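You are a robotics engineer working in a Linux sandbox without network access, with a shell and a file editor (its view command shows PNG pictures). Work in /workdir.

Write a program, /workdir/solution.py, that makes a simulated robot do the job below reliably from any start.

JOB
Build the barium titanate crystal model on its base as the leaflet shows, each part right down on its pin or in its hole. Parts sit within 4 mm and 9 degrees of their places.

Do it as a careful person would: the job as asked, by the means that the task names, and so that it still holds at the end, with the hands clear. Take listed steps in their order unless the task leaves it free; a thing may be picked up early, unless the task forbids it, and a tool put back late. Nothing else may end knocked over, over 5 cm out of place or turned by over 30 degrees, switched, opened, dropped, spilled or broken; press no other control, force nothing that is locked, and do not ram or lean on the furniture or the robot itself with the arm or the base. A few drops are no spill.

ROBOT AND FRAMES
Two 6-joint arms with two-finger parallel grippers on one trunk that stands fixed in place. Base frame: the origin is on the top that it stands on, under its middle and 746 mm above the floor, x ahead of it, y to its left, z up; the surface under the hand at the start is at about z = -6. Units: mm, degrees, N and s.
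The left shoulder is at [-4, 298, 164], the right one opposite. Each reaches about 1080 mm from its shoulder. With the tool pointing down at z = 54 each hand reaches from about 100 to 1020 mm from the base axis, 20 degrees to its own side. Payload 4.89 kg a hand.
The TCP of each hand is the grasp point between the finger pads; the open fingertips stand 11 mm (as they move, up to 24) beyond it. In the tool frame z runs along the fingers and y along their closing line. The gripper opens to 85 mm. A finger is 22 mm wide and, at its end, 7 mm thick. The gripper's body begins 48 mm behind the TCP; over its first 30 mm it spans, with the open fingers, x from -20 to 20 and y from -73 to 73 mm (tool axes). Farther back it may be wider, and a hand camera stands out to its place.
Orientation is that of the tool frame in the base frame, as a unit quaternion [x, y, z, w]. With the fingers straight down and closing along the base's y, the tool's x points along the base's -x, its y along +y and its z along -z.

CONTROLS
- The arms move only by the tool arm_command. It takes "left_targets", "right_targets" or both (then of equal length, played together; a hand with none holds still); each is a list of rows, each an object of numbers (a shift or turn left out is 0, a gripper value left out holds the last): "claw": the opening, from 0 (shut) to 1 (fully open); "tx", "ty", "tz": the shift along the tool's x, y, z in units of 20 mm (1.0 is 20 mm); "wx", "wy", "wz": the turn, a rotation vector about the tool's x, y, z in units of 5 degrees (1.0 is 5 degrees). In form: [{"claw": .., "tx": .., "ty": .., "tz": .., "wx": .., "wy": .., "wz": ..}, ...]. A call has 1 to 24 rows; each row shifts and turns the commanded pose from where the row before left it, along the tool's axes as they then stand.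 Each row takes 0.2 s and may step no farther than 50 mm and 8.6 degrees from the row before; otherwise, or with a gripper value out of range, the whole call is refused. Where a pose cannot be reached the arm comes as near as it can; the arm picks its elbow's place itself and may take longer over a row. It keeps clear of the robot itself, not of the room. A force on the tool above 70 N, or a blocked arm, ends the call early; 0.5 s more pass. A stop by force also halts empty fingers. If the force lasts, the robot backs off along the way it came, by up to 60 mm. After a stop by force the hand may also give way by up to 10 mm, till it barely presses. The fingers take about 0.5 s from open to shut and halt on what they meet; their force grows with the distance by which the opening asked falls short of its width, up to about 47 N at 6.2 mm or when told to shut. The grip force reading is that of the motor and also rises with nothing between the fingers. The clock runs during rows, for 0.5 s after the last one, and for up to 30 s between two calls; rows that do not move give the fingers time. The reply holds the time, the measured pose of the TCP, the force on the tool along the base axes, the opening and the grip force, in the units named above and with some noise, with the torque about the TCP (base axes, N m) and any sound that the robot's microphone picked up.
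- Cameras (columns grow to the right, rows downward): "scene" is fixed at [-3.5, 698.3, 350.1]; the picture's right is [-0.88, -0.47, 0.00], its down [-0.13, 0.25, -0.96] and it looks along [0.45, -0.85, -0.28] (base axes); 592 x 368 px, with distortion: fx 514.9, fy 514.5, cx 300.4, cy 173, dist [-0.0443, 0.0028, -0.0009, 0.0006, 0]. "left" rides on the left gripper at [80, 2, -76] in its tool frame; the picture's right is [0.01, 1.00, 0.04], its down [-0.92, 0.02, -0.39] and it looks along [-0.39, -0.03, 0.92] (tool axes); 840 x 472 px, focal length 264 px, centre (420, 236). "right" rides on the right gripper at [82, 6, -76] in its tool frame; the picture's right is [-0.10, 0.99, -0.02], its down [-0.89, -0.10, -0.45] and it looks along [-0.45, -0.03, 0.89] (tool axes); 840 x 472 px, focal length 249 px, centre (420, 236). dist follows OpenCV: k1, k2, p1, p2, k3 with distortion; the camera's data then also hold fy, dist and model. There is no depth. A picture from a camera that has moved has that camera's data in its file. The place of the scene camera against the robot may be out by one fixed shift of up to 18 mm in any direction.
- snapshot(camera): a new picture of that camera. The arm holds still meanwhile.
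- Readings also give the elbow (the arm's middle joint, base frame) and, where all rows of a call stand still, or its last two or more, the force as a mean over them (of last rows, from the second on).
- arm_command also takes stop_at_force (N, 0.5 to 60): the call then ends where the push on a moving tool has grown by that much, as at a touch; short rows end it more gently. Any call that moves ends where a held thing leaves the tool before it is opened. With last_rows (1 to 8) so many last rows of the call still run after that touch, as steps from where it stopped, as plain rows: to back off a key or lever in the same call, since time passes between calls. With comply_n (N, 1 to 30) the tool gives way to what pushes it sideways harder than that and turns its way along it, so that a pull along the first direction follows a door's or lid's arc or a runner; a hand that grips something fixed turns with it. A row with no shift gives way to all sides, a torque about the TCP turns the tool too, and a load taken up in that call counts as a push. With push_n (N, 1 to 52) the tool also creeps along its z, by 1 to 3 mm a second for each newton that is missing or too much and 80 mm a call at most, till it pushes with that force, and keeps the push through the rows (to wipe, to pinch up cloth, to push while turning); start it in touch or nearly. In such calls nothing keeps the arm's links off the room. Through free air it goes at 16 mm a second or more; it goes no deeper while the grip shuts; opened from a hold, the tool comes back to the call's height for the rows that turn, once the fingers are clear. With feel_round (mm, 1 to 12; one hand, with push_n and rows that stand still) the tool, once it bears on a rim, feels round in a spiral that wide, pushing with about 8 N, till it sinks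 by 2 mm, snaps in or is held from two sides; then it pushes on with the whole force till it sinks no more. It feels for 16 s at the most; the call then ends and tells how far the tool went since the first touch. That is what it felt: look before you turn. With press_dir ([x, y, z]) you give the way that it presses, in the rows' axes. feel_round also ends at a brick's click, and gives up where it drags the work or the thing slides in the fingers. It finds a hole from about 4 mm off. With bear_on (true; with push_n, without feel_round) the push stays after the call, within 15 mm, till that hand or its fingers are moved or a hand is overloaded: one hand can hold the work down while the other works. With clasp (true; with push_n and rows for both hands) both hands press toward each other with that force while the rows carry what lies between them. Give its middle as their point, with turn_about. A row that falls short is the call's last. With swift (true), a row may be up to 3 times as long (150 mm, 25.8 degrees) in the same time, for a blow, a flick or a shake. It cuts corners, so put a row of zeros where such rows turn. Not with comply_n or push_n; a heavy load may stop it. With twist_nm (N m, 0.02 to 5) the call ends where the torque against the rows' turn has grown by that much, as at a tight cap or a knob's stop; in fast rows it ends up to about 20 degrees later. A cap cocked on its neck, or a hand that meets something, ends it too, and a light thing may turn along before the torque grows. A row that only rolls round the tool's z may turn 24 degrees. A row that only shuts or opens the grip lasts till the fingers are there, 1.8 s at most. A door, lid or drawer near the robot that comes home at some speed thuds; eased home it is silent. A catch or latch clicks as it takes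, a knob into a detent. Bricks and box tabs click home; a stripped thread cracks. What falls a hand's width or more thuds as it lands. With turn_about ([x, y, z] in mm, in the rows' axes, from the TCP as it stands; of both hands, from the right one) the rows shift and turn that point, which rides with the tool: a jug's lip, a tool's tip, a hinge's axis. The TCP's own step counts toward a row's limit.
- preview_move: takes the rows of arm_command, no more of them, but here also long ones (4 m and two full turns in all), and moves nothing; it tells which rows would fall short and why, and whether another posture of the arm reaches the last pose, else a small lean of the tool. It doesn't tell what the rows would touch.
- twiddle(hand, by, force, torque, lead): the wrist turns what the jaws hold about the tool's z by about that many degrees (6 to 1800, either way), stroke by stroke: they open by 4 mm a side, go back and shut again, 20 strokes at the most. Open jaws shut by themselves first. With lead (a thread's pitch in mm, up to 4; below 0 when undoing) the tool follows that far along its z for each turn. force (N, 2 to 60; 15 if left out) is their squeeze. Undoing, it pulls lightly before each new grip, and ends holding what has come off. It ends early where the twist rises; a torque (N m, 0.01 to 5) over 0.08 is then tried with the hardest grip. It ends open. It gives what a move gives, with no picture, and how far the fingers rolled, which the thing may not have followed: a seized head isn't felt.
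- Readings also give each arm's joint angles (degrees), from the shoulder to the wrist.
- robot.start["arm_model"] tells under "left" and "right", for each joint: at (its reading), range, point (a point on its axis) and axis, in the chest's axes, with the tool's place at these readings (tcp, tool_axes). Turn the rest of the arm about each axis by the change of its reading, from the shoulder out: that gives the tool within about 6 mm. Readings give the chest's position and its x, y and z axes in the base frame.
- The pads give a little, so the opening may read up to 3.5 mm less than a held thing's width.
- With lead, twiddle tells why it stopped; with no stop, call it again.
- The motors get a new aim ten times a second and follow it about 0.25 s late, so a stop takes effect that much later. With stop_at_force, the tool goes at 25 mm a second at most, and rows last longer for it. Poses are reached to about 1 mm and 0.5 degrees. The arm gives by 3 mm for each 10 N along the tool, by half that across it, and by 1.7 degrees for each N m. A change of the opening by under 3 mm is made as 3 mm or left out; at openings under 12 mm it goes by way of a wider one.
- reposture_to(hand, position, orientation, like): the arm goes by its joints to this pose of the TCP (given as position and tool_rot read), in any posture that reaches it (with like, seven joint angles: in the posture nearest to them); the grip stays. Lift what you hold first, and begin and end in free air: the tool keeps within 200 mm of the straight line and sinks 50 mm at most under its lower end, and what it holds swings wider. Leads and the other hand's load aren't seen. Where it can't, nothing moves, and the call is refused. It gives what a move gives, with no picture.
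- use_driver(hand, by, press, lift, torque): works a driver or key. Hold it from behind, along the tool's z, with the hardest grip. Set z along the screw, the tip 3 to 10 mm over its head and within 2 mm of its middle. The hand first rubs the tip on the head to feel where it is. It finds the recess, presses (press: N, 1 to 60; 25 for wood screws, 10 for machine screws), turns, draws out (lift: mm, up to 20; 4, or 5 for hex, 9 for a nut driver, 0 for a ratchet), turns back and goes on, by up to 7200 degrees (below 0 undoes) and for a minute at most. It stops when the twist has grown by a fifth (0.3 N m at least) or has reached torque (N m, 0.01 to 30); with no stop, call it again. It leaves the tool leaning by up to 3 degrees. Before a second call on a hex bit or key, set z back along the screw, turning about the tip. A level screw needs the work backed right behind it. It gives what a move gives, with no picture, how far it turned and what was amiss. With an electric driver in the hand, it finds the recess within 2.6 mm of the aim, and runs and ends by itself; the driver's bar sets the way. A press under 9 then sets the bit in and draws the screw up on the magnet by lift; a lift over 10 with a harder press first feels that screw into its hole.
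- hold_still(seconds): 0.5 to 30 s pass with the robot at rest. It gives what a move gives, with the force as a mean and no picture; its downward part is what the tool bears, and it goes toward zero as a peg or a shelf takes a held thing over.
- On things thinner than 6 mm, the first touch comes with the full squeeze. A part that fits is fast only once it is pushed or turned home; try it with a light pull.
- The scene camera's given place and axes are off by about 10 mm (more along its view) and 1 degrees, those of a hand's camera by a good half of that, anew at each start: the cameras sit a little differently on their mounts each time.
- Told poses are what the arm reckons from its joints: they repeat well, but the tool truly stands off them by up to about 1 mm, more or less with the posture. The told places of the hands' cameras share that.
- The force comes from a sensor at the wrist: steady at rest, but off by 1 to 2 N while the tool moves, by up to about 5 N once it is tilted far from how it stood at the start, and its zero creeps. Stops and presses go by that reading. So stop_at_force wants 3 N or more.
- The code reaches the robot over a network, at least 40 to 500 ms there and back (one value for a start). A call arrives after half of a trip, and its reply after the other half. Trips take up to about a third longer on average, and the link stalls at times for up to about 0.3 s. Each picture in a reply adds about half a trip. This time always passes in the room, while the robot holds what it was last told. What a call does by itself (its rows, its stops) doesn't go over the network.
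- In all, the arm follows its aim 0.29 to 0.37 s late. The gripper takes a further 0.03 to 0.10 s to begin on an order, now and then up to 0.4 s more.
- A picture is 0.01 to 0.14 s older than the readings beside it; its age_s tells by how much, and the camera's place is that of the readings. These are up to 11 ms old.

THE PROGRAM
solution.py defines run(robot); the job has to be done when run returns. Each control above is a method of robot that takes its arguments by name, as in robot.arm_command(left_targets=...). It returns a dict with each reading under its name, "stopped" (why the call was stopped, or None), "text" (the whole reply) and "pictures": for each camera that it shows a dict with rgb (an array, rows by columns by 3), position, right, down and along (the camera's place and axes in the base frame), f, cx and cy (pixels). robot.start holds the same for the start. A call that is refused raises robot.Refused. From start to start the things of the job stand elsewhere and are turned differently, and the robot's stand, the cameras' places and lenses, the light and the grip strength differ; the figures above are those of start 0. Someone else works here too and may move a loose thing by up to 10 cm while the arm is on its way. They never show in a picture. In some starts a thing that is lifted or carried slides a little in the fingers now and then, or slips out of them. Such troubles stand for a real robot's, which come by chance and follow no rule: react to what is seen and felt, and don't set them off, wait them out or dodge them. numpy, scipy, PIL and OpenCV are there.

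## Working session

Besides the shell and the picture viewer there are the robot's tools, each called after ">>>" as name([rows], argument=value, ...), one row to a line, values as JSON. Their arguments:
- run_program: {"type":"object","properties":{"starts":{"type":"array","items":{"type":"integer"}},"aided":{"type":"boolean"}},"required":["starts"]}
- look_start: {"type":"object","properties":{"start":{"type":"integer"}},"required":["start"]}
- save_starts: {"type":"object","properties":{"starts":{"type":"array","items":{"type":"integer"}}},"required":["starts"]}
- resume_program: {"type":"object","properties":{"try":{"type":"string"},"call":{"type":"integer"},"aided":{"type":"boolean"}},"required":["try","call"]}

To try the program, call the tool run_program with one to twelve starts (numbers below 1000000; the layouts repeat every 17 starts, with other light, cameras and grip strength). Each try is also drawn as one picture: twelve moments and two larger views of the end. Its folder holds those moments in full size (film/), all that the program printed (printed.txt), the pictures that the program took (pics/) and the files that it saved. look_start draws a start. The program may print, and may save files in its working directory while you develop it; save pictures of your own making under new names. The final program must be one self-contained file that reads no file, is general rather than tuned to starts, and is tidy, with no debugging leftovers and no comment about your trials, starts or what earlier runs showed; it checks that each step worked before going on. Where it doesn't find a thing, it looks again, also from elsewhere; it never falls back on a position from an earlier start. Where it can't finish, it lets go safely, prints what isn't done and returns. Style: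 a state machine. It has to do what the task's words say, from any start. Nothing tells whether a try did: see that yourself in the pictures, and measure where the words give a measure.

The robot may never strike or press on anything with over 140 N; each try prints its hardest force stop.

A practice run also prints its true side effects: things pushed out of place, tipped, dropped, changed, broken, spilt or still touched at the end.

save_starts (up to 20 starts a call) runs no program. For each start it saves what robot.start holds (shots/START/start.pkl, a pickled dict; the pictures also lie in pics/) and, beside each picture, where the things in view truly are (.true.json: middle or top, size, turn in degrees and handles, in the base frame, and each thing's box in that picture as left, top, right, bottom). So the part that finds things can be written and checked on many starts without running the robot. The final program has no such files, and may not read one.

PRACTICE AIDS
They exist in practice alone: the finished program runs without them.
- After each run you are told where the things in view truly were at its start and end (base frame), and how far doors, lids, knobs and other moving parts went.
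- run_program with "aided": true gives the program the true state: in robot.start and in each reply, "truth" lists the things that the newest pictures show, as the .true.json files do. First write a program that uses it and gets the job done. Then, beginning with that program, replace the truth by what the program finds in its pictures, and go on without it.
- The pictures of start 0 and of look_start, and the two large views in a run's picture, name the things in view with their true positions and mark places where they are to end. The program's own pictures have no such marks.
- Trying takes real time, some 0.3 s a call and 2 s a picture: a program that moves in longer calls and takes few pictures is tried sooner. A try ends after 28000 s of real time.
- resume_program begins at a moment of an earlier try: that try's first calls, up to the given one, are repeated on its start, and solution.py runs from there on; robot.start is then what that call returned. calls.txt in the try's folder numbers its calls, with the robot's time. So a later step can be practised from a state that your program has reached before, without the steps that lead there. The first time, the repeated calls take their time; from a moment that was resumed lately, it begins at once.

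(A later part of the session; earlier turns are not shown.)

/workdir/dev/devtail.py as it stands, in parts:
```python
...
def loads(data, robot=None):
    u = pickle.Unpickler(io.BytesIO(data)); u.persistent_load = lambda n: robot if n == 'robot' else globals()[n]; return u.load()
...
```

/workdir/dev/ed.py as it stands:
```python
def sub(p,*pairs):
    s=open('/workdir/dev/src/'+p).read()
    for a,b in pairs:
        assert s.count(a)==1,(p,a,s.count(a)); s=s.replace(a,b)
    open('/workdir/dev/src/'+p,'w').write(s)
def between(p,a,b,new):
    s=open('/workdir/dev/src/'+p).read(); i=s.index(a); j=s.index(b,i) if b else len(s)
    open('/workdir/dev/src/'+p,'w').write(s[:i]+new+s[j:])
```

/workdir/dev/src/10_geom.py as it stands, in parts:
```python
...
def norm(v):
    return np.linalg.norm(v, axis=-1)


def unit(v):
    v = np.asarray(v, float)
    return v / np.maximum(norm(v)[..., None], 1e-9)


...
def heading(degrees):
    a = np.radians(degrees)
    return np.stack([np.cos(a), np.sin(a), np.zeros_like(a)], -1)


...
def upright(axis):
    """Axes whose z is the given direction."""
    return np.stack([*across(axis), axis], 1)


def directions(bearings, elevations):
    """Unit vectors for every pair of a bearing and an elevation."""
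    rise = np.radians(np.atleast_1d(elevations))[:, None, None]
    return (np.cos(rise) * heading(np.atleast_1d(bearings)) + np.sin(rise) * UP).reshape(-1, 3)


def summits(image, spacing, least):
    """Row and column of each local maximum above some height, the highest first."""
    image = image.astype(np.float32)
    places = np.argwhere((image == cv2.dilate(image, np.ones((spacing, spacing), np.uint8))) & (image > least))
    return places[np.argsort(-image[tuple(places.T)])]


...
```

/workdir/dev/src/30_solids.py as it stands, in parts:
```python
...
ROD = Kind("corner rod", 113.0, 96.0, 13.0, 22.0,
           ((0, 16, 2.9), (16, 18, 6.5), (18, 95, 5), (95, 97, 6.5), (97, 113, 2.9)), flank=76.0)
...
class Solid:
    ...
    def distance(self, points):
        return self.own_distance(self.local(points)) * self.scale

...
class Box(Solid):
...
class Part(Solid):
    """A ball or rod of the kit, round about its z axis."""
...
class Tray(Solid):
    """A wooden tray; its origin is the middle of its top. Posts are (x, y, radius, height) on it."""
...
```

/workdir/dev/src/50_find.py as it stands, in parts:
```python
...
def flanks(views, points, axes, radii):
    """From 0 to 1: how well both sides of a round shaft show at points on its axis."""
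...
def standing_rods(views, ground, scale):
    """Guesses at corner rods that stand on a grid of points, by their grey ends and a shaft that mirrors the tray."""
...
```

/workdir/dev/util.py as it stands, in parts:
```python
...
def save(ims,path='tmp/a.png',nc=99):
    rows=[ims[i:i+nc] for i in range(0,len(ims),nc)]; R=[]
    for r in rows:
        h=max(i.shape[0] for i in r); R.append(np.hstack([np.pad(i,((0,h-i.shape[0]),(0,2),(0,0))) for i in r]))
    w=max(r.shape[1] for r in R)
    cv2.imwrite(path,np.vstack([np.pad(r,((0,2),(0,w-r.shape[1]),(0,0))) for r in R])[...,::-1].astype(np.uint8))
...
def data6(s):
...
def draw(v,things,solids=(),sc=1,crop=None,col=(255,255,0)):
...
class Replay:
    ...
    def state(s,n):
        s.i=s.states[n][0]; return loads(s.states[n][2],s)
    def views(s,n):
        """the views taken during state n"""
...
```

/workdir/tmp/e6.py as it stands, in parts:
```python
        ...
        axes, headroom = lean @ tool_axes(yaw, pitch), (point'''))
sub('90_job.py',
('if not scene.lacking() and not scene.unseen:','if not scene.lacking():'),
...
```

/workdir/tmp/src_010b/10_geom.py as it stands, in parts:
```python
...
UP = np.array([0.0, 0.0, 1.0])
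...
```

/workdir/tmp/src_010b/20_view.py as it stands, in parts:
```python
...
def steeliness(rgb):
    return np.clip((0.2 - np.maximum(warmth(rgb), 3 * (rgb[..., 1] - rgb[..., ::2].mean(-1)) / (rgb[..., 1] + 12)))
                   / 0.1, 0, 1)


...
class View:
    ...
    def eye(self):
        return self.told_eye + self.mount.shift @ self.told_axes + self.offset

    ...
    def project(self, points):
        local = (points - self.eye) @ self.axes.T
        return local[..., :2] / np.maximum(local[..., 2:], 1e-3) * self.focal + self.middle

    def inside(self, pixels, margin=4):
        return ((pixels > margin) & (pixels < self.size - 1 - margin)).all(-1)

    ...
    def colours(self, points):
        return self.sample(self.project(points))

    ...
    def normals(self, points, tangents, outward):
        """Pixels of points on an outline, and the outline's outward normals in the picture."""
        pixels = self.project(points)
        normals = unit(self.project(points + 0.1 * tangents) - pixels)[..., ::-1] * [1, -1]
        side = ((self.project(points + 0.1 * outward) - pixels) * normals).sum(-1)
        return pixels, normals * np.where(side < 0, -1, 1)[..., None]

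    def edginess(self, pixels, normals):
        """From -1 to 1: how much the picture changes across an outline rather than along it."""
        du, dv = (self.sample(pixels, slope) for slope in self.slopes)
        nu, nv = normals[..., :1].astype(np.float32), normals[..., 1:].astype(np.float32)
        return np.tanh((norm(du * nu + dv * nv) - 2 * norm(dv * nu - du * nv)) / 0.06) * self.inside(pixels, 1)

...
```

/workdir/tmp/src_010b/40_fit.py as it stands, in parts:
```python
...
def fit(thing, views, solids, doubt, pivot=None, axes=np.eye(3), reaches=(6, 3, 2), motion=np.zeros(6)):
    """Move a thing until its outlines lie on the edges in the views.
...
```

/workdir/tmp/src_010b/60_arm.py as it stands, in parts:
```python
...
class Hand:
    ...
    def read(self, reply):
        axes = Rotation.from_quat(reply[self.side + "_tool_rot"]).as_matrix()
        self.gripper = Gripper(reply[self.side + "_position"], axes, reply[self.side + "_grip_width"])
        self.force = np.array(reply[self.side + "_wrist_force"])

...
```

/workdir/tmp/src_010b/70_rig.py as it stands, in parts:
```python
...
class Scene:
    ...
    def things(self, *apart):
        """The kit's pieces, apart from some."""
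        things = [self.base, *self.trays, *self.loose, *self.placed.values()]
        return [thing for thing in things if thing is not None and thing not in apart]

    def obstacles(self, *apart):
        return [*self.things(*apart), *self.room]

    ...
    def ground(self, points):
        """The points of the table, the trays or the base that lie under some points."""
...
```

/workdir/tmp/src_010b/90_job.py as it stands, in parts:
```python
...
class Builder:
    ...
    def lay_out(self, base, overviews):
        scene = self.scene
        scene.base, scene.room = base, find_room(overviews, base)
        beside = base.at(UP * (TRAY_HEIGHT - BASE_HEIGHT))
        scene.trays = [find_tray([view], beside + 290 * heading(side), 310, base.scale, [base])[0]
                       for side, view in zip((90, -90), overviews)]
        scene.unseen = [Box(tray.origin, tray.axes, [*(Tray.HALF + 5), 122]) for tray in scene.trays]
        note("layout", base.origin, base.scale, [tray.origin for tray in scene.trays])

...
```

```bash
cd /workdir && diff tmp/src_010b/50_find.py dev/src/50_find.py; diff tmp/src_010b/30_solids.py dev/src/30_solids.py; diff tmp/src_010b/40_fit.py dev/src/40_fit.py; cat dev/build.py dev/devtail.py dev/ed.py dev/util.py dev/rv.py dev/t12.py; ls runs
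```

```text
70a71,81
> def flanks(views, points, axes, radii):
>     """From 0 to 1: how well both sides of a round shaft show at points on its axis."""
>     total, count = 0.0, 0
>     for view in views:
>         aside = np.asarray(radii)[..., None] * unit(np.cross(axes, view.eye - points))
>         pixels, normals = view.normals(points + aside, axes, aside)
>         both = view.edginess(pixels, normals), view.edginess(view.project(points - aside), normals)
>         total, count = total + np.minimum(*both).clip(0), count + view.inside(pixels)
>     return total / np.maximum(count, 3)
> 
> 
72,85c83,94
<     """From 0 to 1: how well a part's wooden shaft and steel ends show, for many origins and axes at once."""
<     scores = 1.0
<     for heights, radius, material in kind.marks:
<         points = origins[..., None, :] + scale * np.array(heights)[:, None] * axes[..., None, :]
<         total, count = 0.0, 0
<         for view in views:
<             aside = (radius + 3.5) * scale * unit(np.cross(axes[..., None, :], view.eye - points))
<             pixels = view.project(points)
<             beside = [material(view.colours(points + offset)) for offset in (aside, -aside)]
<             seen = view.inside(pixels)
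<             alone = 1 - (0.35 if material is steeliness else 0.1) * (beside[0] + beside[1])
<             total, count = total + (seen * material(view.sample(pixels)) * alone).mean(-1), count + seen.mean(-1)
<         scores = scores * total / np.maximum(count, 2)
<     return scores ** (1 / len(kind.marks))
---
>     """From 0 to 1: how well a part's shaft and pins show, for many origins and axes at once."""
>     heights, radii = np.array([(height, radius) for low, high, radius in kind.shafts
>                                for height in np.arange(low + 4, high - 2, 13 if radius > 4 else 4)]).T
>     axes = axes[..., None, :]
>     return flanks(views, origins[..., None, :] + scale * heights[:, None] * axes, axes, scale * radii).mean(-1)
> 
> 
> def outline_support(part, shafts, views, solids):
>     """The share that shows of the outline of some pieces of a part's shaft."""
>     pieces = Part(replace(part.kind, shafts=shafts, ball=None), part.origin, part.axes, part.scale)
>     _, support, count = fit(pieces, views, [part, *solids], np.zeros(6), reaches=(2,))
>     return support * min(count / 30, 1)
95,97c104
<         bare = Part(replace(kind, ball=None), part.origin, part.axes, scale)
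<         _, support, count = fit(bare, views, [ball, *solids], np.zeros(6), reaches=(2,))
<         return part, support * (count > 30)
---
>         return part, outline_support(part, kind.shafts, views, solids)
133,138c140,163
< def standing_rods(views, centre, extent, scale):
<     """Guesses at corner rods that stand near a centre, the likeliest first."""
<     ticks = np.arange(-extent, extent, 2.0)
<     feet = centre + ticks[:, None, None] * heading(0) + ticks[None, :, None] * heading(90)
<     scores = cv2.GaussianBlur(shaft_scores(ROD, views, feet, UP, scale), (0, 0), 0.6)
<     return [Part(ROD, feet[i, j], np.eye(3), scale) for i, j in summits(scores, 9, 0.45)[:24]]
---
> def standing_rods(views, ground, scale):
>     """Guesses at corner rods that stand on a grid of points, the likeliest first."""
>     scores = cv2.GaussianBlur(shaft_scores(ROD, views, ground + UP, UP, scale), (0, 0), 0.6)
>     for cell in summits(scores, 9, 0.05)[:16]:
>         yield Part(ROD, ground[tuple(cell)], np.eye(3), scale)
> 
> 
> def fallen_rods(views, ground, scale, solids):
>     """Guesses at corner rods that lie or lean over a grid of points, from where a piece of steel shaft shows."""
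>     points = (ground.reshape(-1, 1, 3) + np.array([6, 11, 16, 21, 27, 34, 42])[:, None] * UP).reshape(-1, 3)
>     points = points[np.mean([steeliness(view.colours(points)) for view in views], 0) > 0.45]
>     scores = np.max([flanks(views, points, axis, 5 * scale) for axis in directions(np.arange(0, 180, 15), 0)], 0)
>     points = points[np.argsort(-scores)[:2000]]
>     points, guesses = points[np.min([solid.distance(points) for solid in solids], 0) > 2.5], []
>     axes = directions(np.arange(0, 180, 3), np.arange(-52, 53, 4))[:, None]
>     while len(points) and len(guesses) < 40:
>         line = points[0] + np.arange(-30, 31, 10)[:, None] * axes
>         axis = axes[flanks(views, line, axes, 5 * scale).mean(1).argmax(), 0]
>         origins = points[0] - np.arange(18, 96, 2)[:, None] * scale * axis
>         scores = shaft_scores(ROD, views, origins, axis, scale)
>         guesses.append((scores.max(), Part(ROD, origins[scores.argmax()], upright(axis), scale)))
>         points = points[norm(points - points[0]) > 12]
>     note("fallen", *(f"{score:.2f}" for score, _ in sorted(guesses, key=lambda each: -each[0])[:8]))
>     yield from (rod for _, rod in sorted(guesses, key=lambda guess: -guess[0])[:8])
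193,198c218,227
<     for guess in standing_rods(views, on_tray, extent, scale) if ROD in scene.lacking() else ():
<         if ROD in scene.lacking(parts) and clearance_of(guess.centre, [*solids, *parts]) > 5:
<             found = seek(guess, views, [*solids, *parts], [2, 2, 2, 0.7, 0.7, 0], guess.centre)
<             note("rod", found.thing.origin, found.support, found.count) if found.support > 0.35 else 0
<             if found.support > SURE and found.count > 150:
<                 parts.append(found.thing)
---
>     ticks = np.arange(-extent, extent, 1.7)
>     ground = scene.ground(centre + ticks[:, None, None] * heading(0) + ticks[:, None] * heading(90))
>     guesses = chain(standing_rods(views, ground, scale), fallen_rods(views, ground, scale, [*scene.obstacles(), *parts]))
>     while ROD in scene.lacking(parts) and (guess := next(guesses, None)):
>         if clear([guess], [*scene.obstacles(), *parts], -8):
>             found = seek(guess, views, [*solids, *parts], [1.5, 1.5, 3, 1.5, 1.5, 0], guess.centre, guess.axes)
>             pins = [outline_support(found.thing, shafts, views, [*solids, *parts]) for shafts in (ROD.shafts[:2], ROD.shafts[3:])]
>             note("rod", found.thing.centre, found.thing.tilt, np.array(pins), found.support, found.count) if found.support > 0.35 else 0
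>             if found.support > SURE and found.count > 120:
>                 parts.append(found.thing if found.thing.tilt < 90 else found.thing.reversed())
19d18
<     marks: tuple = ()       # (heights, radius, material) by which a shaft is told
28c27
<              (75.0, 15.0), redness, (((6, 10, 12), 6, steeliness), ((20, 28, 36), 5, woodiness)), reversible=False)
---
>              ball=(75.0, 15.0), shade=redness, reversible=False)
31,32c30
<               (59.0, 12.0), blueness,
<               (((6, 10, 12), 6, steeliness), ((22, 30, 80, 88), 5, woodiness), ((105, 109, 114), 5, steeliness)), flank=86.0)
---
>               ball=(59.0, 12.0), shade=blueness, flank=86.0)
34,35c32
<            ((0, 16, 2.9), (16, 18, 6.5), (18, 95, 5), (95, 97, 6.5), (97, 113, 2.9)),
<            marks=(((7, 11, 15), 6, steeliness), ((32, 56, 80), 5, woodiness), ((96, 102, 109), 5, steeliness)), flank=76.0)
---
>            ((0, 16, 2.9), (16, 18, 6.5), (18, 95, 5), (95, 97, 6.5), (97, 113, 2.9)), flank=76.0)
import glob,sys,re
s=''.join(open(f).read() for f in sorted(glob.glob('/workdir/dev/src/*.py')))
if 'final' in sys.argv: s=''.join(l for l in s.splitlines(True) if not l.strip().startswith('note('))
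else:
    s+=open('/workdir/dev/devtail.py').read()
    for f in sys.argv[1:]: s+=open(f).read()
open('/workdir/solution.py','w').write(s); compile(s,'solution.py','exec'); print(s.count('\n'),'lines')


# ---- development only
import io, pickle, time, traceback, types
np.set_printoptions(precision=2, suppress=True, linewidth=200)
_DEV = dict(out=None, calls=[], states=[], t0=time.process_time())
def note(*a):
    a = ['%.2f' % x if isinstance(x, (float, np.floating)) else x for x in a]
    print('[%d]' % len(_DEV['calls']), *a, file=_DEV['out'], flush=True)
def extras(rep):
    if 'felt' in rep.get('text','') or 'touch' in rep.get('text','') or 'sound' in rep.get('text','').lower(): return repr(rep['text'])
    return {a: b for a, b in rep.items() if not a.startswith(('left', 'right', 'chest', 'head', 'text', 'pictures', 'truth', 'stopped')) and a != 't' and b is not None} or ''
def _names():
    return {id(v): k for k, v in globals().items() if isinstance(v, (type, types.FunctionType, Kind)) and getattr(v, '__module__', None) == Kind.__module__}
def dumps(obj, robot=None):
    names = _names(); f = io.BytesIO(); p = pickle.Pickler(f, 2)
    p.persistent_id = lambda o: 'robot' if o is robot and o is not None else names.get(id(o)); p.dump(obj); return f.getvalue()
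def loads(data, robot=None):
    u = pickle.Unpickler(io.BytesIO(data)); u.persistent_load = lambda n: robot if n == 'robot' else globals()[n]; return u.load()
Gripper.__reduce_ex__ = lambda s, proto: (Gripper, (s.origin, s.axes, s.width))
def checkpoint(builder, state):
    _DEV['states'].append((len(_DEV['calls']), state.name, dumps(builder, builder.robot)))
    return '#%d cpu %.0f' % (len(_DEV['states']) - 1, time.process_time() - _DEV['t0'])
class Recorder:
    def __init__(s, robot): s._r = robot; s.start = robot.start; s.Refused = robot.Refused
    def __getattr__(s, name):
        def call(**k):
            rep = getattr(s._r, name)(**k)
            keep = dict(rep); keep['pictures'] = {c: {a: b for a, b in p.items() if a != 'rgb'} for c, p in (rep.get('pictures') or {}).items()}
            _DEV['calls'].append((name, k, keep)); return rep
        return call
_run = run
def run(robot):
    _DEV['out'] = open('out.txt', 'w'); t0 = time.time()
    try: _run(Recorder(robot))
    except Exception: note(traceback.format_exc()); print('CRASH', traceback.format_exc()[-300:])
    note('real', time.time() - t0)
    pickle.dump((_DEV['calls'], _DEV['states']), open('rec.pkl', 'wb'))
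def sub(p,*pairs):
    s=open('/workdir/dev/src/'+p).read()
    for a,b in pairs:
        assert s.count(a)==1,(p,a,s.count(a)); s=s.replace(a,b)
    open('/workdir/dev/src/'+p,'w').write(s)
def between(p,a,b,new):
    s=open('/workdir/dev/src/'+p).read(); i=s.index(a); j=s.index(b,i) if b else len(s)
    open('/workdir/dev/src/'+p,'w').write(s[:i]+new+s[j:])
import pickle,sys,json,glob,os
for f in sorted(glob.glob('/workdir/dev/src/*.py')): exec(compile(open(f).read(),f,'exec'))
exec(open('/workdir/dev/devtail.py').read())
def loadpic(path,mount):
    p=json.load(open(path.replace('.png','.json'))); p['rgb']=cv2.imread(path)[...,::-1].copy(); return View(p,mount)
def mounts0():
    o=pickle.load(open('/workdir/tmp/cal0.pkl','rb')); M={}
    for s in o: M[s]=Mount(); M[s].set(o[s][1][:len(M[s].error)])
    return M
def side_rect(v,p,z0,z1,w=22,sc=8,k=1.0):
    d=np.array(p,float)-v.eye; d[2]=0; t=np.cross(unit(d),UP)
    us=np.arange(-w,w,1/sc); zs=np.arange(z1,z0,-1/sc)
    P=np.array(p)+k*(us[None,:,None]*t+zs[:,None,None]*UP)
    im=cv2.remap(v.rgb,v.project(P).astype(np.float32),None,cv2.INTER_CUBIC).clip(0,255).astype(np.uint8)
    for z in range(int(np.ceil(z0)),int(z1)+1):
        y=int(round((z1-z)*sc)); cv2.line(im,(0,y),(14 if z%5==0 else 5,y),(255,255,0),1)
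        if z%5==0: cv2.putText(im,str(z),(16,y+4),0,.4,(255,255,0),1); im[min(y,len(im)-1),::8]=(255,255,0)
    for u in range(-w,w+1):
        x=int(round((u+w)*sc)); cv2.line(im,(x,0),(x,14 if u%5==0 else 5),(255,255,0),1)
        if u%5==0: im[::8,min(x,im.shape[1]-1)]=(255,255,0) if u else (255,0,255)
    return im
def top_rect(v,c,w,sc=4,grid=10):
    us=np.arange(-w,w,1/sc); P=np.array(c,float)-us[:,None,None]*np.array([1,0,0])-us[None,:,None]*np.array([0,1,0])
    im=cv2.remap(v.rgb,v.project(P).astype(np.float32),None,cv2.INTER_CUBIC).clip(0,255).astype(np.uint8)
    for u in range(-(w//grid)*grid,w,grid):
        x=int(round((u+w)*sc)); im[::6,x]=(255,255,0); im[x,::6]=(255,255,0)
        if u%(2*grid)==0: cv2.putText(im,str(int(c[1]-u)),(x-12,10),0,.35,(255,0,255),1); cv2.putText(im,str(int(c[0]-u)),(0,x+3),0,.35,(255,0,255),1)
    return im
def save(ims,path='tmp/a.png',nc=99):
    rows=[ims[i:i+nc] for i in range(0,len(ims),nc)]; R=[]
    for r in rows:
        h=max(i.shape[0] for i in r); R.append(np.hstack([np.pad(i,((0,h-i.shape[0]),(0,2),(0,0))) for i in r]))
    w=max(r.shape[1] for r in R)
    cv2.imwrite(path,np.vstack([np.pad(r,((0,2),(0,w-r.shape[1]),(0,0))) for r in R])[...,::-1].astype(np.uint8))
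S6=(1,3,4,5,6,8,9,10,11,13,15,16)
def data6(s):
    L=pickle.load(open(f'/workdir/runs/006_start{s}/log.pkl','rb')); C=pickle.load(open('/workdir/tmp/cal6.pkl','rb'))[s]
    M={}
    for side in C: M[side]=Mount(); M[side].set(C[side][0]); M[side].gains=C[side][1]
    def V(tag,side=None): return [View(l['pic'],M[l['side']],[Gripper(*h) for h in l['hands'].values()]) for l in L if l['tag']==tag and side in (None,l['side'])]
    T={}
    for l in L:
        for t in l['truth']: T[(t['name'],tuple(t['centre']))]=t
    return V,Base(*C['right'][2:]),list(T.values())
def draw(v,things,solids=(),sc=1,crop=None,col=(255,255,0)):
    im=cv2.resize(v.rgb,None,fx=sc,fy=sc,interpolation=cv2.INTER_CUBIC).clip(0,255).astype(np.uint8)
    for t in things:
        for o in t.outlines(v.eye):
            px=v.project(o.points[v.sees(o.points,[t,*solids])])
            for u,w in np.round((px+.5)*sc-.5).astype(int): im[w,u]=col
    if crop is not None:
        c=(v.project(np.array(crop[0],float))*sc).astype(int); w,h=crop[1:]
        im=np.pad(im,((h,h),(w,w),(0,0))); c=np.clip(c,0,[im.shape[1]-2*w,im.shape[0]-2*h]); im=im[c[1]:c[1]+2*h,c[0]:c[0]+2*w]
    return im

class Replay:
    class Refused(Exception): pass
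    def __init__(s,folder):
        s.folder=folder; s.calls,s.states=pickle.load(open(folder+'/rec.pkl','rb')); s.i=0
        fs=sorted((f for f in glob.glob(folder+'/pics/*.png') if not os.path.basename(f).startswith('000_')),key=lambda f:int(os.path.basename(f).split('_')[0]))
        idx=[i for i,c in enumerate(s.calls) if c[0]=='snapshot']; s.files=dict(zip(idx,fs[-len(idx):]))
    def reply(s,i):
        rep=dict(s.calls[i][2])
        if i in s.files: rep['pictures']={c:dict(p,rgb=cv2.imread(s.files[i])[...,::-1]) for c,p in rep['pictures'].items()}
        return rep
    def state(s,n):
        s.i=s.states[n][0]; return loads(s.states[n][2],s)
    def views(s,n):
        """the views taken during state n"""
        b=s.state(min(n+1,len(s.states)-1)); out=[]
        for i in range(s.states[n][0],s.states[n+1][0] if n+1<len(s.states) else len(s.calls)):
            if i in s.files:
                j=max(j for j in range(i) if s.calls[j][0]=='arm_command')
                for h in b.rig.hands: h.read(s.calls[j][2])
                (c,p),=s.reply(i)['pictures'].items(); h=b.rig.hands[c=='right']
                out.append(View(p,h.mount,[x for h in b.rig.hands for x in h.silhouette()])); out[-1].side=c
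        return out
    def __getattr__(s,name):
        if name.startswith('_'): raise AttributeError(name)
        def call(**k):
            assert s.calls[s.i][0]==name,('diverged',s.i,name); s.i+=1; return s.reply(s.i-1)
        return call
def stereo_of(R,n):
    """registered last two views of state n, and the builder after it"""
    vs=R.views(n)[-2:]; b=R.state(n+1); p=b.hand.load() if b.hand.hold else b.scene.placed[b.seat]
    vs.sort(key=lambda v:v.side==b.hand.side)
    th=fit_base(b.scene.base,vs[0],[*b.scene.things(b.scene.base),p]); vs[0].offset=b.scene.base.origin-th.thing.origin
    return vs,b,p
exec(open('dev/util.py').read())
import time
# replay surveys: rv.py run n [n...]
note=lambda *a:print('  ',*['%.2f'%x if isinstance(x,float) else x for x in a]) if a[0] not in('tray','offset','follow base') else 0
R=Replay('runs/'+sys.argv[1])
for n in map(int,sys.argv[2:]):
    vs=R.views(n); b=R.state(n); sc=b.scene; t=time.time(); sc.review(vs,b.to_survey[0]); print(n,b.to_survey[0],[k.name for k in sc.lacking().elements()],'%.0fs'%(time.time()-t))
save([draw(v,sc.loose,sc.things(),sc=.9)[::-1,::-1] for v in vs],nc=2)
exec(open('dev/util.py').read())
import time
fallen_rods=lambda *a:[]
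for s in (map(int,sys.argv[1:]) if sys.argv[1:] else S6):
    V,b,T=data6(s); k=b.scale; LOG=[]; note=lambda *a:LOG.append(a)
    B=Builder.__new__(Builder); sc=B.scene=Scene(); B.lay_out(b,V('home'))
    for i,side in enumerate(('left','right')):
        LOG=[]; n=len(sc.loose)
        t0=time.time(); vs=V('tray',side)+V('home',side); sc.review(vs,sc.trays[i].origin); parts=sc.loose[n:]
        print(s,side,type(sc.trays[i]).__name__,round(bearing(sc.trays[i].axes[:,0])),''.join(p.kind.name[0] for p in parts),'tilt %.0f'%max(p.tilt for p in parts),'%.0fs'%(time.time()-t0),' '.join('%s%.2f'%((a[1] if a[0]=='evidence' else a[0])[0],a[-1] if a[0] in('tray','evidence') else a[-2]) for a in LOG if a[0]!='fallen' and (a[0]!='evidence' or a[1][0]!='g')))
    print('   lacking',[k.name for k in sc.lacking().elements()])
    open(f'tmp/scene{s}.pkl','wb').write(dumps(sc))
002_start0
003_start0
005_start0
006_start1
006_start10
006_start11
006_start13
006_start15
006_start16
006_start3
006_start4
006_start5
006_start6
006_start8
006_start9
007_start0
007_start3
007_start5
008_start0
008_start12
008_start14
008_start2
008_start3
008_start7
010_start0
010_start12
010_start14
010_start2
010_start7
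010_start8
011_start7
```

```bash
cd /workdir && cat > tmp/e8.py <<'EOF'
exec(open('dev/ed.py').read())
between('50_find.py','def standing_rods','def fallen_rods','''def standing_rods(views, ground, scale):
    """Guesses at corner rods that stand on a grid of points, by their grey ends and a shaft that mirrors the tray."""
    scores = 1.0
    for heights, radius, material, apart in (((7, 11, 15), 6, steeliness, 0.35), ((32, 56, 80), 5, woodiness, 0.1),
                                             ((96, 102, 109), 5, steeliness, 0.35)):
        points, total, count = ground[..., None, :] + scale * np.array(heights)[:, None] * UP, 0.0, 0
        for view in views:
            aside = (radius + 3.5) * scale * unit(np.cross(UP, view.eye - points))
            alone = 1 - apart * sum(material(view.colours(points + offset)) for offset in (aside, -aside))
            seen = view.inside(view.project(points))
            total, count = total + (seen * alone * material(view.colours(points))).mean(-1), count + seen.mean(-1)
        scores = scores * total / np.maximum(count, 2)
    for cell in summits(cv2.GaussianBlur(np.cbrt(scores), (0, 0), 0.6), 9, 0.45)[:24]:
        yield Part(ROD, ground[tuple(cell)], np.eye(3), scale)


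''')
sub('90_job.py',("        scene.unseen = [Box(tray.origin, tray.axes, [*(Tray.HALF + 5), 122]) for tray in scene.trays]\n",""))
sub('50_find.py',("ticks = np.arange(-extent, extent, 1.7)","ticks = np.arange(-extent, extent, 2.0)"))
EOF
python tmp/e8.py && (timeout 550 python dev/t12.py 1 3 4 5 6 8 > tmp/o1.txt 2>&1 & timeout 550 python dev/t12.py 9 10 11 13 15 16 > tmp/o2.txt 2>&1; wait); cat tmp/o1.txt tmp/o2.txt | cut -c1-200
```

```text
1 left RodTray -175 ssssscccc tilt 2 7s t0.72 d0.26 s1.08 d0.25 s1.02 d0.28 s1.12 d0.25 s1.04 f0.92 r0.68 r0.51 r0.64 r0.63
1 right BallTray -9 ggggggggddb tilt 4 5s t0.69 d0.80 d0.65 b1.32
   lacking []
3 left BallTray -6 ggggggggddb tilt 2 7s t0.66 d0.84 s0.19 d0.81 s0.33 b1.16 f0.10
3 right RodTray 179 ssssscccc tilt 2 6s t0.76 s1.19 s0.95 s1.02 s1.18 f0.88 r0.62 r0.73 r0.71 r0.68
   lacking []
4 left BallTray -4 ggggggggddb tilt 2 10s t0.68 d0.85 s0.17 d0.84 s0.18 b1.26 f0.21 r0.37
4 right RodTray 175 sssscccc tilt 1 5s t0.78 s1.22 s1.04 s1.03 f0.84 r0.72 r0.61 r0.71 r0.72
   lacking ['stalked red ball']
5 left RodTray 9 ssssscccc tilt 1 7s t0.79 d0.23 s1.06 d0.22 s0.96 d0.20 s1.14 d0.28 s1.25 f0.92 r0.76 r0.62 r0.65 r0.66
5 right BallTray -171 ggggggggddb tilt 3 6s t0.69 d0.77 d0.87 b1.22
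   lacking []
6 left RodTray 1 ssssscccc tilt 1 9s t0.78 d0.23 s1.04 d0.22 s0.98 d0.26 s1.12 d0.31 s1.07 f0.93 r0.65 r0.59 r0.71 r0.62
6 right BallTray 175 ggggggggddb tilt 4 9s t0.72 d0.73 d0.82 b1.23
   lacking []
8 left BallTray 4 ggggggggddb tilt 2 8s t0.73 d0.81 s0.13 d0.80 s0.43 b1.22 f0.14
8 right RodTray 171 sssscc tilt 1 7s t0.70 s0.94 s1.17 s1.20 f0.86 r0.46 r0.57 r0.68
   lacking ['stalked red ball', 'corner rod', 'corner rod']
9 left BallTray 1 ggggggggddb tilt 2 7s t0.70 d0.68 s0.15 d0.70 s0.20 b1.20 f0.14
9 right RodTray -167 ssssscccc tilt 1 6s t0.82 s0.98 s0.63 s1.24 s1.03 f0.89 r0.73 r0.71 r0.70 r0.69
   lacking []
10 left RodTray 173 ssssscccc tilt 1 7s t0.82 d0.21 s1.05 d0.20 s0.96 d0.29 s1.22 d0.19 s1.24 f0.86 r0.70 r0.63 r0.63 r0.66
10 right BallTray -3 ggggggggddb tilt 2 5s t0.81 d0.79 d0.86 b1.27
   lacking []
11 left RodTray 8 ssssscccc tilt 1 8s t0.75 d0.20 s1.17 d0.21 s1.17 d0.30 s1.05 d0.37 s1.03 f0.91 r0.77 r0.70 r0.75 r0.64
11 right BallTray -180 ggggggggddb tilt 2 7s t0.66 d0.87 d0.82 b1.27
   lacking []
13 left BallTray -10 ggggggggddb tilt 3 9s t0.70 d0.77 s0.26 d0.88 s0.15 b1.19 f0.14
13 right RodTray -175 ssssscccc tilt 2 6s t0.79 s0.96 s1.19 s1.13 s1.19 f0.88 r0.81 r0.62 r0.59 r0.80
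   lacking []
15 left RodTray -2 ssssscccc tilt 2 10s t0.81 d0.26 s1.26 d0.22 s1.03 d0.28 s1.12 d0.21 s1.14 f0.91 r0.69 r0.52 r0.66 r0.64
15 right BallTray 172 ggggggggddb tilt 4 7s t0.70 d0.78 d0.88 b1.21
   lacking []
16 left BallTray -13 ggggggggddb tilt 2 9s t0.73 d0.81 s0.14 d0.84 s0.20 b1.20 f0.15
16 right RodTray 176 ssssscccc tilt 2 6s t0.82 s1.11 s0.98 s1.04 s1.08 f0.97 r0.71 r0.62 r0.63 r0.66
   lacking []
```

```bash
cd /workdir && sed 's#/workdir/dev/src/#/workdir/tmp/src_010b/#' dev/util.py > tmp/util_old.py && sed -e 's#dev/util.py#tmp/util_old.py#' -e '/tmp\/scene/d' dev/t12.py > tmp/t12_old.py && timeout 500 python tmp/t12_old.py 4 8 | cut -c1-220
```

```text
4 left BallTray -4 ggggggggddb tilt 2 9s t0.68 d0.85 s0.22 d0.84 s0.14 b1.26 f0.21
4 right RodTray 175 sssscccc tilt 1 4s t0.78 s1.22 s1.04 s1.03 f0.84 r0.71 r0.61 r0.71 r0.73
   lacking ['stalked red ball']
8 left BallTray 4 ggggggggddb tilt 2 7s t0.73 d0.81 s0.26 d0.80 s0.42 b1.22 f0.14 r0.35
8 right RodTray 171 sssscc tilt 1 6s t0.70 s0.94 s1.17 s1.20 f0.86 r0.46 r0.56 r0.67
   lacking ['stalked red ball', 'corner rod', 'corner rod']
```

```bash
cd /workdir && cat > tmp/t.py <<'EOF'
exec(open('dev/util.py').read())
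V,b,T=data6(8); sc=loads(open('tmp/scene8.pkl','rb').read())
vs=V('tray','right')+V('home','right')
print(len(vs)); 
for t in T: print(t['name'],t['centre'])
save([draw(v,sc.loose,sc.things(),sc=.9)[::-1,::-1] for v in vs],nc=2)
EOF
python tmp/t.py | grep -i -E "rod|side|^[0-9]"
```

```text
4
corner rod [197.0, -430.0, 60.0]
corner rod [254.0, -439.0, 60.0]
corner rod [333.0, -442.0, 58.0]
corner rod [367.0, -457.0, 60.0]
```

```bash
cd /workdir && cat > tmp/t.py <<'EOF'
exec(open('dev/util.py').read())
ims=[]
for run,n,c in (('010_start0',157,(262,-455,9)),('010_start8',141,(328,-377,19))):
    R=Replay('runs/'+run); vs=R.views(n)
    print([ (i,s[1]) for i,s in enumerate(R.states) if s[1]=='SURVEY'][-45:][::4])
    ims+=[draw(v,[],sc=3,crop=(c,180,180))[::-1,::-1] for v in vs]
save(ims,nc=4)
EOF
python tmp/t.py
```

```text
[(255, 'SURVEY'), (259, 'SURVEY'), (263, 'SURVEY'), (269, 'SURVEY'), (273, 'SURVEY'), (279, 'SURVEY'), (283, 'SURVEY'), (289, 'SURVEY'), (293, 'SURVEY'), (299, 'SURVEY'), (303, 'SURVEY'), (307, 'SURVEY')]
[(232, 'SURVEY'), (236, 'SURVEY'), (242, 'SURVEY'), (246, 'SURVEY'), (252, 'SURVEY'), (256, 'SURVEY'), (262, 'SURVEY'), (268, 'SURVEY'), (272, 'SURVEY'), (278, 'SURVEY'), (282, 'SURVEY'), (286, 'SURVEY')]
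```

View /workdir/tmp/a.png

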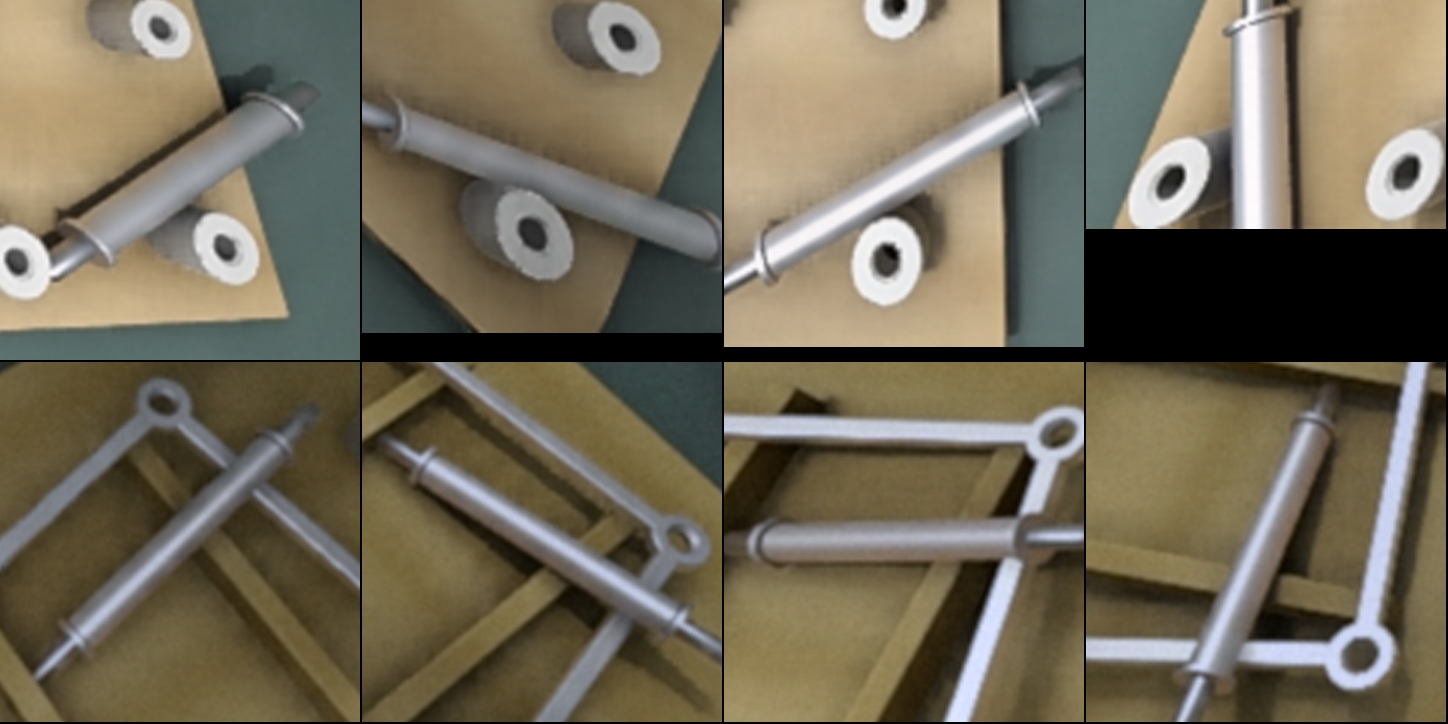

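```bash
cd /workdir && cat > tmp/t.py <<'EOF'
exec(open('dev/util.py').read())
import time
note=lambda *a:0
def rod_likeness(views, centres, axis, scale):
    def shown(heights, radius):
        return flanks(views, centres[..., None, :] + scale * np.array(heights)[:, None] * axis, axis, radius * scale).mean(-1)
    shaft = shown(np.arange(-35, 36, 5), 5)
    ends = [shown(sign*np.arange(43, 55, 2), 2.9) for sign in (1,-1)]
    past = [shown(sign*np.arange(44, 70, 3), 5) for sign in (1,-1)]
    col=[]
    for sign in (1,-1):
        t=0
        for v in views:
            c=centres+sign*39.5*scale*axis
            to=v.eye-c; to=unit(to-(to@axis)[...,None]*axis)
            p=c+6.5*scale*to
            px,n=v.normals(p,np.cross(axis,to),axis+0*to)
            t=t+np.max([v.edginess(px+k*n,n) for k in (-1,0,1)],0).clip(0)
        col.append(t/len(views))
    return shaft,ends,past,col
def fallen(views, ground, scale, solids):
    points = (ground.reshape(-1, 1, 3) + np.array([6, 11, 16, 21, 27, 34, 42])[:, None] * UP).reshape(-1, 3)
    points = points[np.mean([steeliness(view.colours(points)) for view in views], 0) > 0.45]
    scores = np.max([flanks(views, points, axis, 5 * scale) for axis in directions(np.arange(0, 180, 15), 0)], 0)
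    points = points[np.argsort(-scores)[:2000]]
    points, guesses = points[np.min([solid.distance(points) for solid in solids], 0) > 2.5], []
    axes = directions(np.arange(0, 180, 3), np.arange(-52, 53, 4))[:, None]
    piece=replace(ROD,length=60,shafts=((0,60,5),))
    while len(points) and len(guesses) < 30:
        line = points[0] + np.arange(-30, 31, 10)[:, None] * axes
        axis = axes[flanks(views, line, axes, 5 * scale).mean(1).argmax(), 0]
        g=Part(piece,points[0]-30*scale*axis,upright(axis),scale)
        g=fit(g,views,[],[2,2,0,3,3,0],g.centre,g.axes,(3,2)).thing
        cs=g.centre+np.arange(-40,40.1,1)[:,None]*g.axis
        s,e,p,c=rod_likeness(views,cs,g.axis,scale)
        tot=s+(e[0]+e[1]-p[0]-p[1]+c[0]+c[1])/2; i=tot.argmax()
        st=np.mean([steeliness(v.colours(cs[i]+np.arange(-50,51,10)[:,None]*g.axis)) for v in views])
        guesses.append((tot[i],cs[i],g.axis,np.array([s[i],e[0][i],e[1][i],p[0][i],p[1][i],c[0][i],c[1][i],st])))
        points = points[norm(points - points[0]) > 12]
    return sorted(guesses,key=lambda g:-g[0])
run,c=(('010_start0',(262,-455,9)),('010_start8',(328,-377,19)))[int(sys.argv[1])]
R=Replay('runs/'+run)
ns=[i for i,s in enumerate(R.states) if s[1]=='SURVEY' and i>=(157,141)[int(sys.argv[1])]][:20]
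for n in ns:
    vs=R.views(n); b=R.state(n); sc=b.scene; centre=b.to_survey[0]; t=time.time()
    if len(vs)<2: continue
    ticks = np.arange(-190, 190, 2.0)
    ground = sc.ground(centre + ticks[:, None, None] * heading(0) + ticks[:, None] * heading(90))
    G=fallen(vs,ground,sc.base.scale,sc.obstacles())
    tr=[g for g in G if norm(g[1]-c)<8][:1]; gh=[g for g in G if norm(g[1]-c)>70][:1]
    print(n,'%.0fs'%(time.time()-t),'in' if abs(centre-c)[:2].max()<190 else '--',*('T %.2f %s'%(g[0],g[3]) for g in tr),*('G %.2f %s'%(g[0],g[3]) for g in gh))
EOF
(timeout 570 python tmp/t.py 0 > tmp/o1.txt 2>&1 & timeout 570 python tmp/t.py 1 > tmp/o2.txt 2>&1; wait); cat tmp/o1.txt tmp/o2.txt | cut -c1-200
```

```text
157 2s in T 1.75 [0.74 0.58 0.33 0.01 0.02 0.65 0.5  1.  ] G 1.07 [0.41 0.29 0.01 0.13 0.   0.25 0.9  0.87]
158 7s -- G 1.16 [0.47 0.   0.45 0.   0.15 0.74 0.33 0.92]
159 11s -- G 0.73 [0.35 0.14 0.38 0.1  0.15 0.49 0.   0.45]
160 6s -- G 0.93 [0.57 0.2  0.1  0.07 0.03 0.   0.52 1.  ]
161 5s -- G 0.71 [0.36 0.04 0.15 0.   0.01 0.51 0.   0.79]
162 8s -- G 1.12 [0.54 0.71 0.   0.29 0.   0.   0.75 0.3 ]
163 2s -- G 0.59 [0.34 0.38 0.33 0.18 0.26 0.23 0.   0.25]
164 5s in T 1.71 [0.77 0.54 0.69 0.01 0.01 0.46 0.21 1.  ] G 0.81 [0.43 0.42 0.   0.29 0.   0.   0.63 0.77]
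167 7s -- G 0.94 [0.47 0.   0.28 0.   0.27 0.68 0.25 0.91]
168 3s in T 1.32 [0.59 0.4  0.24 0.11 0.   0.43 0.5  0.83] G 1.03 [0.44 0.   0.04 0.   0.15 0.93 0.36 0.4 ]
169 4s -- G 1.13 [0.89 0.48 0.47 0.19 0.28 0.01 0.   0.98]
170 11s -- G 0.95 [0.41 0.02 0.54 0.11 0.6  1.   0.24 0.4 ]
171 3s -- G 1.03 [0.72 0.16 0.08 0.03 0.32 0.48 0.25 0.5 ]
172 3s -- G 0.72 [0.21 0.   0.33 0.   0.08 0.78 0.   0.8 ]
173 9s -- G 1.23 [0.2  0.   0.33 0.05 0.2  1.   1.   1.  ]
174 2s -- G 0.74 [0.25 0.3  0.24 0.03 0.14 0.   0.6  0.73]
175 6s in T 1.79 [0.66 0.48 0.67 0.04 0.01 0.66 0.5  1.  ] G 0.69 [0.36 0.01 0.19 0.   0.11 0.31 0.25 0.63]
178 3s -- G 0.81 [0.5  0.   0.34 0.   0.46 0.73 0.   0.89]
179 2s in T 1.53 [0.74 0.79 0.29 0.11 0.   0.23 0.39 0.78] G 1.25 [0.44 0.3  0.13 0.27 0.   0.95 0.5  0.41]
180 7s -- G 1.17 [0.9  0.39 0.46 0.12 0.2  0.   0.   0.94]
141 2s in T 1.57 [0.81 0.29 0.65 0.03 0.04 0.24 0.4  0.98] G 0.83 [0.44 0.05 0.39 0.04 0.2  0.4  0.19 0.52]
142 7s -- G 1.16 [0.77 0.51 0.55 0.17 0.26 0.13 0.01 0.93]
143 9s -- G 0.89 [0.57 0.6  0.01 0.08 0.   0.11 0.   0.85]
144 6s in T 1.27 [0.63 0.59 0.33 0.03 0.03 0.25 0.17 0.7 ] G 1.04 [0.41 0.   0.47 0.   0.08 0.87 0.   0.68]
145 2s -- G 0.52 [0.26 0.01 0.   0.03 0.   0.06 0.49 0.7 ]
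146 13s -- G 1.18 [0.12 0.24 0.   0.01 0.   0.9  0.98 0.93]
147 2s -- G 0.79 [0.13 0.32 0.   0.01 0.19 0.66 0.55 0.46]
148 3s -- G 0.73 [0.35 0.37 0.12 0.21 0.   0.   0.49 0.37]
151 5s -- G 0.85 [0.39 0.01 0.45 0.   0.21 0.67 0.01 0.93]
152 3s in T 1.46 [0.76 0.2  0.65 0.04 0.02 0.36 0.25 0.98] G 1.05 [0.55 0.99 0.03 0.24 0.   0.   0.22 0.63]
153 4s -- G 1.17 [0.75 0.44 0.4  0.15 0.23 0.25 0.12 0.99]
154 10s -- G 0.82 [0.69 0.39 0.32 0.38 0.31 0.23 0.   0.32]
155 5s in T 1.55 [0.85 0.53 0.53 0.1  0.02 0.22 0.24 0.96] G 1.01 [0.42 0.   0.36 0.   0.22 0.9  0.16 0.55]
156 2s -- G 0.57 [0.17 0.25 0.24 0.01 0.   0.26 0.07 0.57]
157 10s -- G 1.02 [0.21 0.24 0.05 0.03 0.04 0.94 0.47 0.87]
158 2s -- G 0.85 [0.08 0.   0.24 0.01 0.   0.89 0.42 0.31]
159 4s -- G 0.79 [0.08 0.   0.   0.   0.02 0.98 0.46 0.35]
162 4s -- G 0.98 [0.35 0.   0.   0.   0.   0.5  0.76 0.63]
163 2s in T 1.73 [0.84 0.44 0.72 0.02 0.02 0.23 0.42 0.97] G 1.00 [0.44 0.84 0.21 0.15 0.04 0.   0.25 0.33]
164 8s -- G 0.95 [0.78 0.15 0.17 0.06 0.08 0.16 0.   0.84]
```

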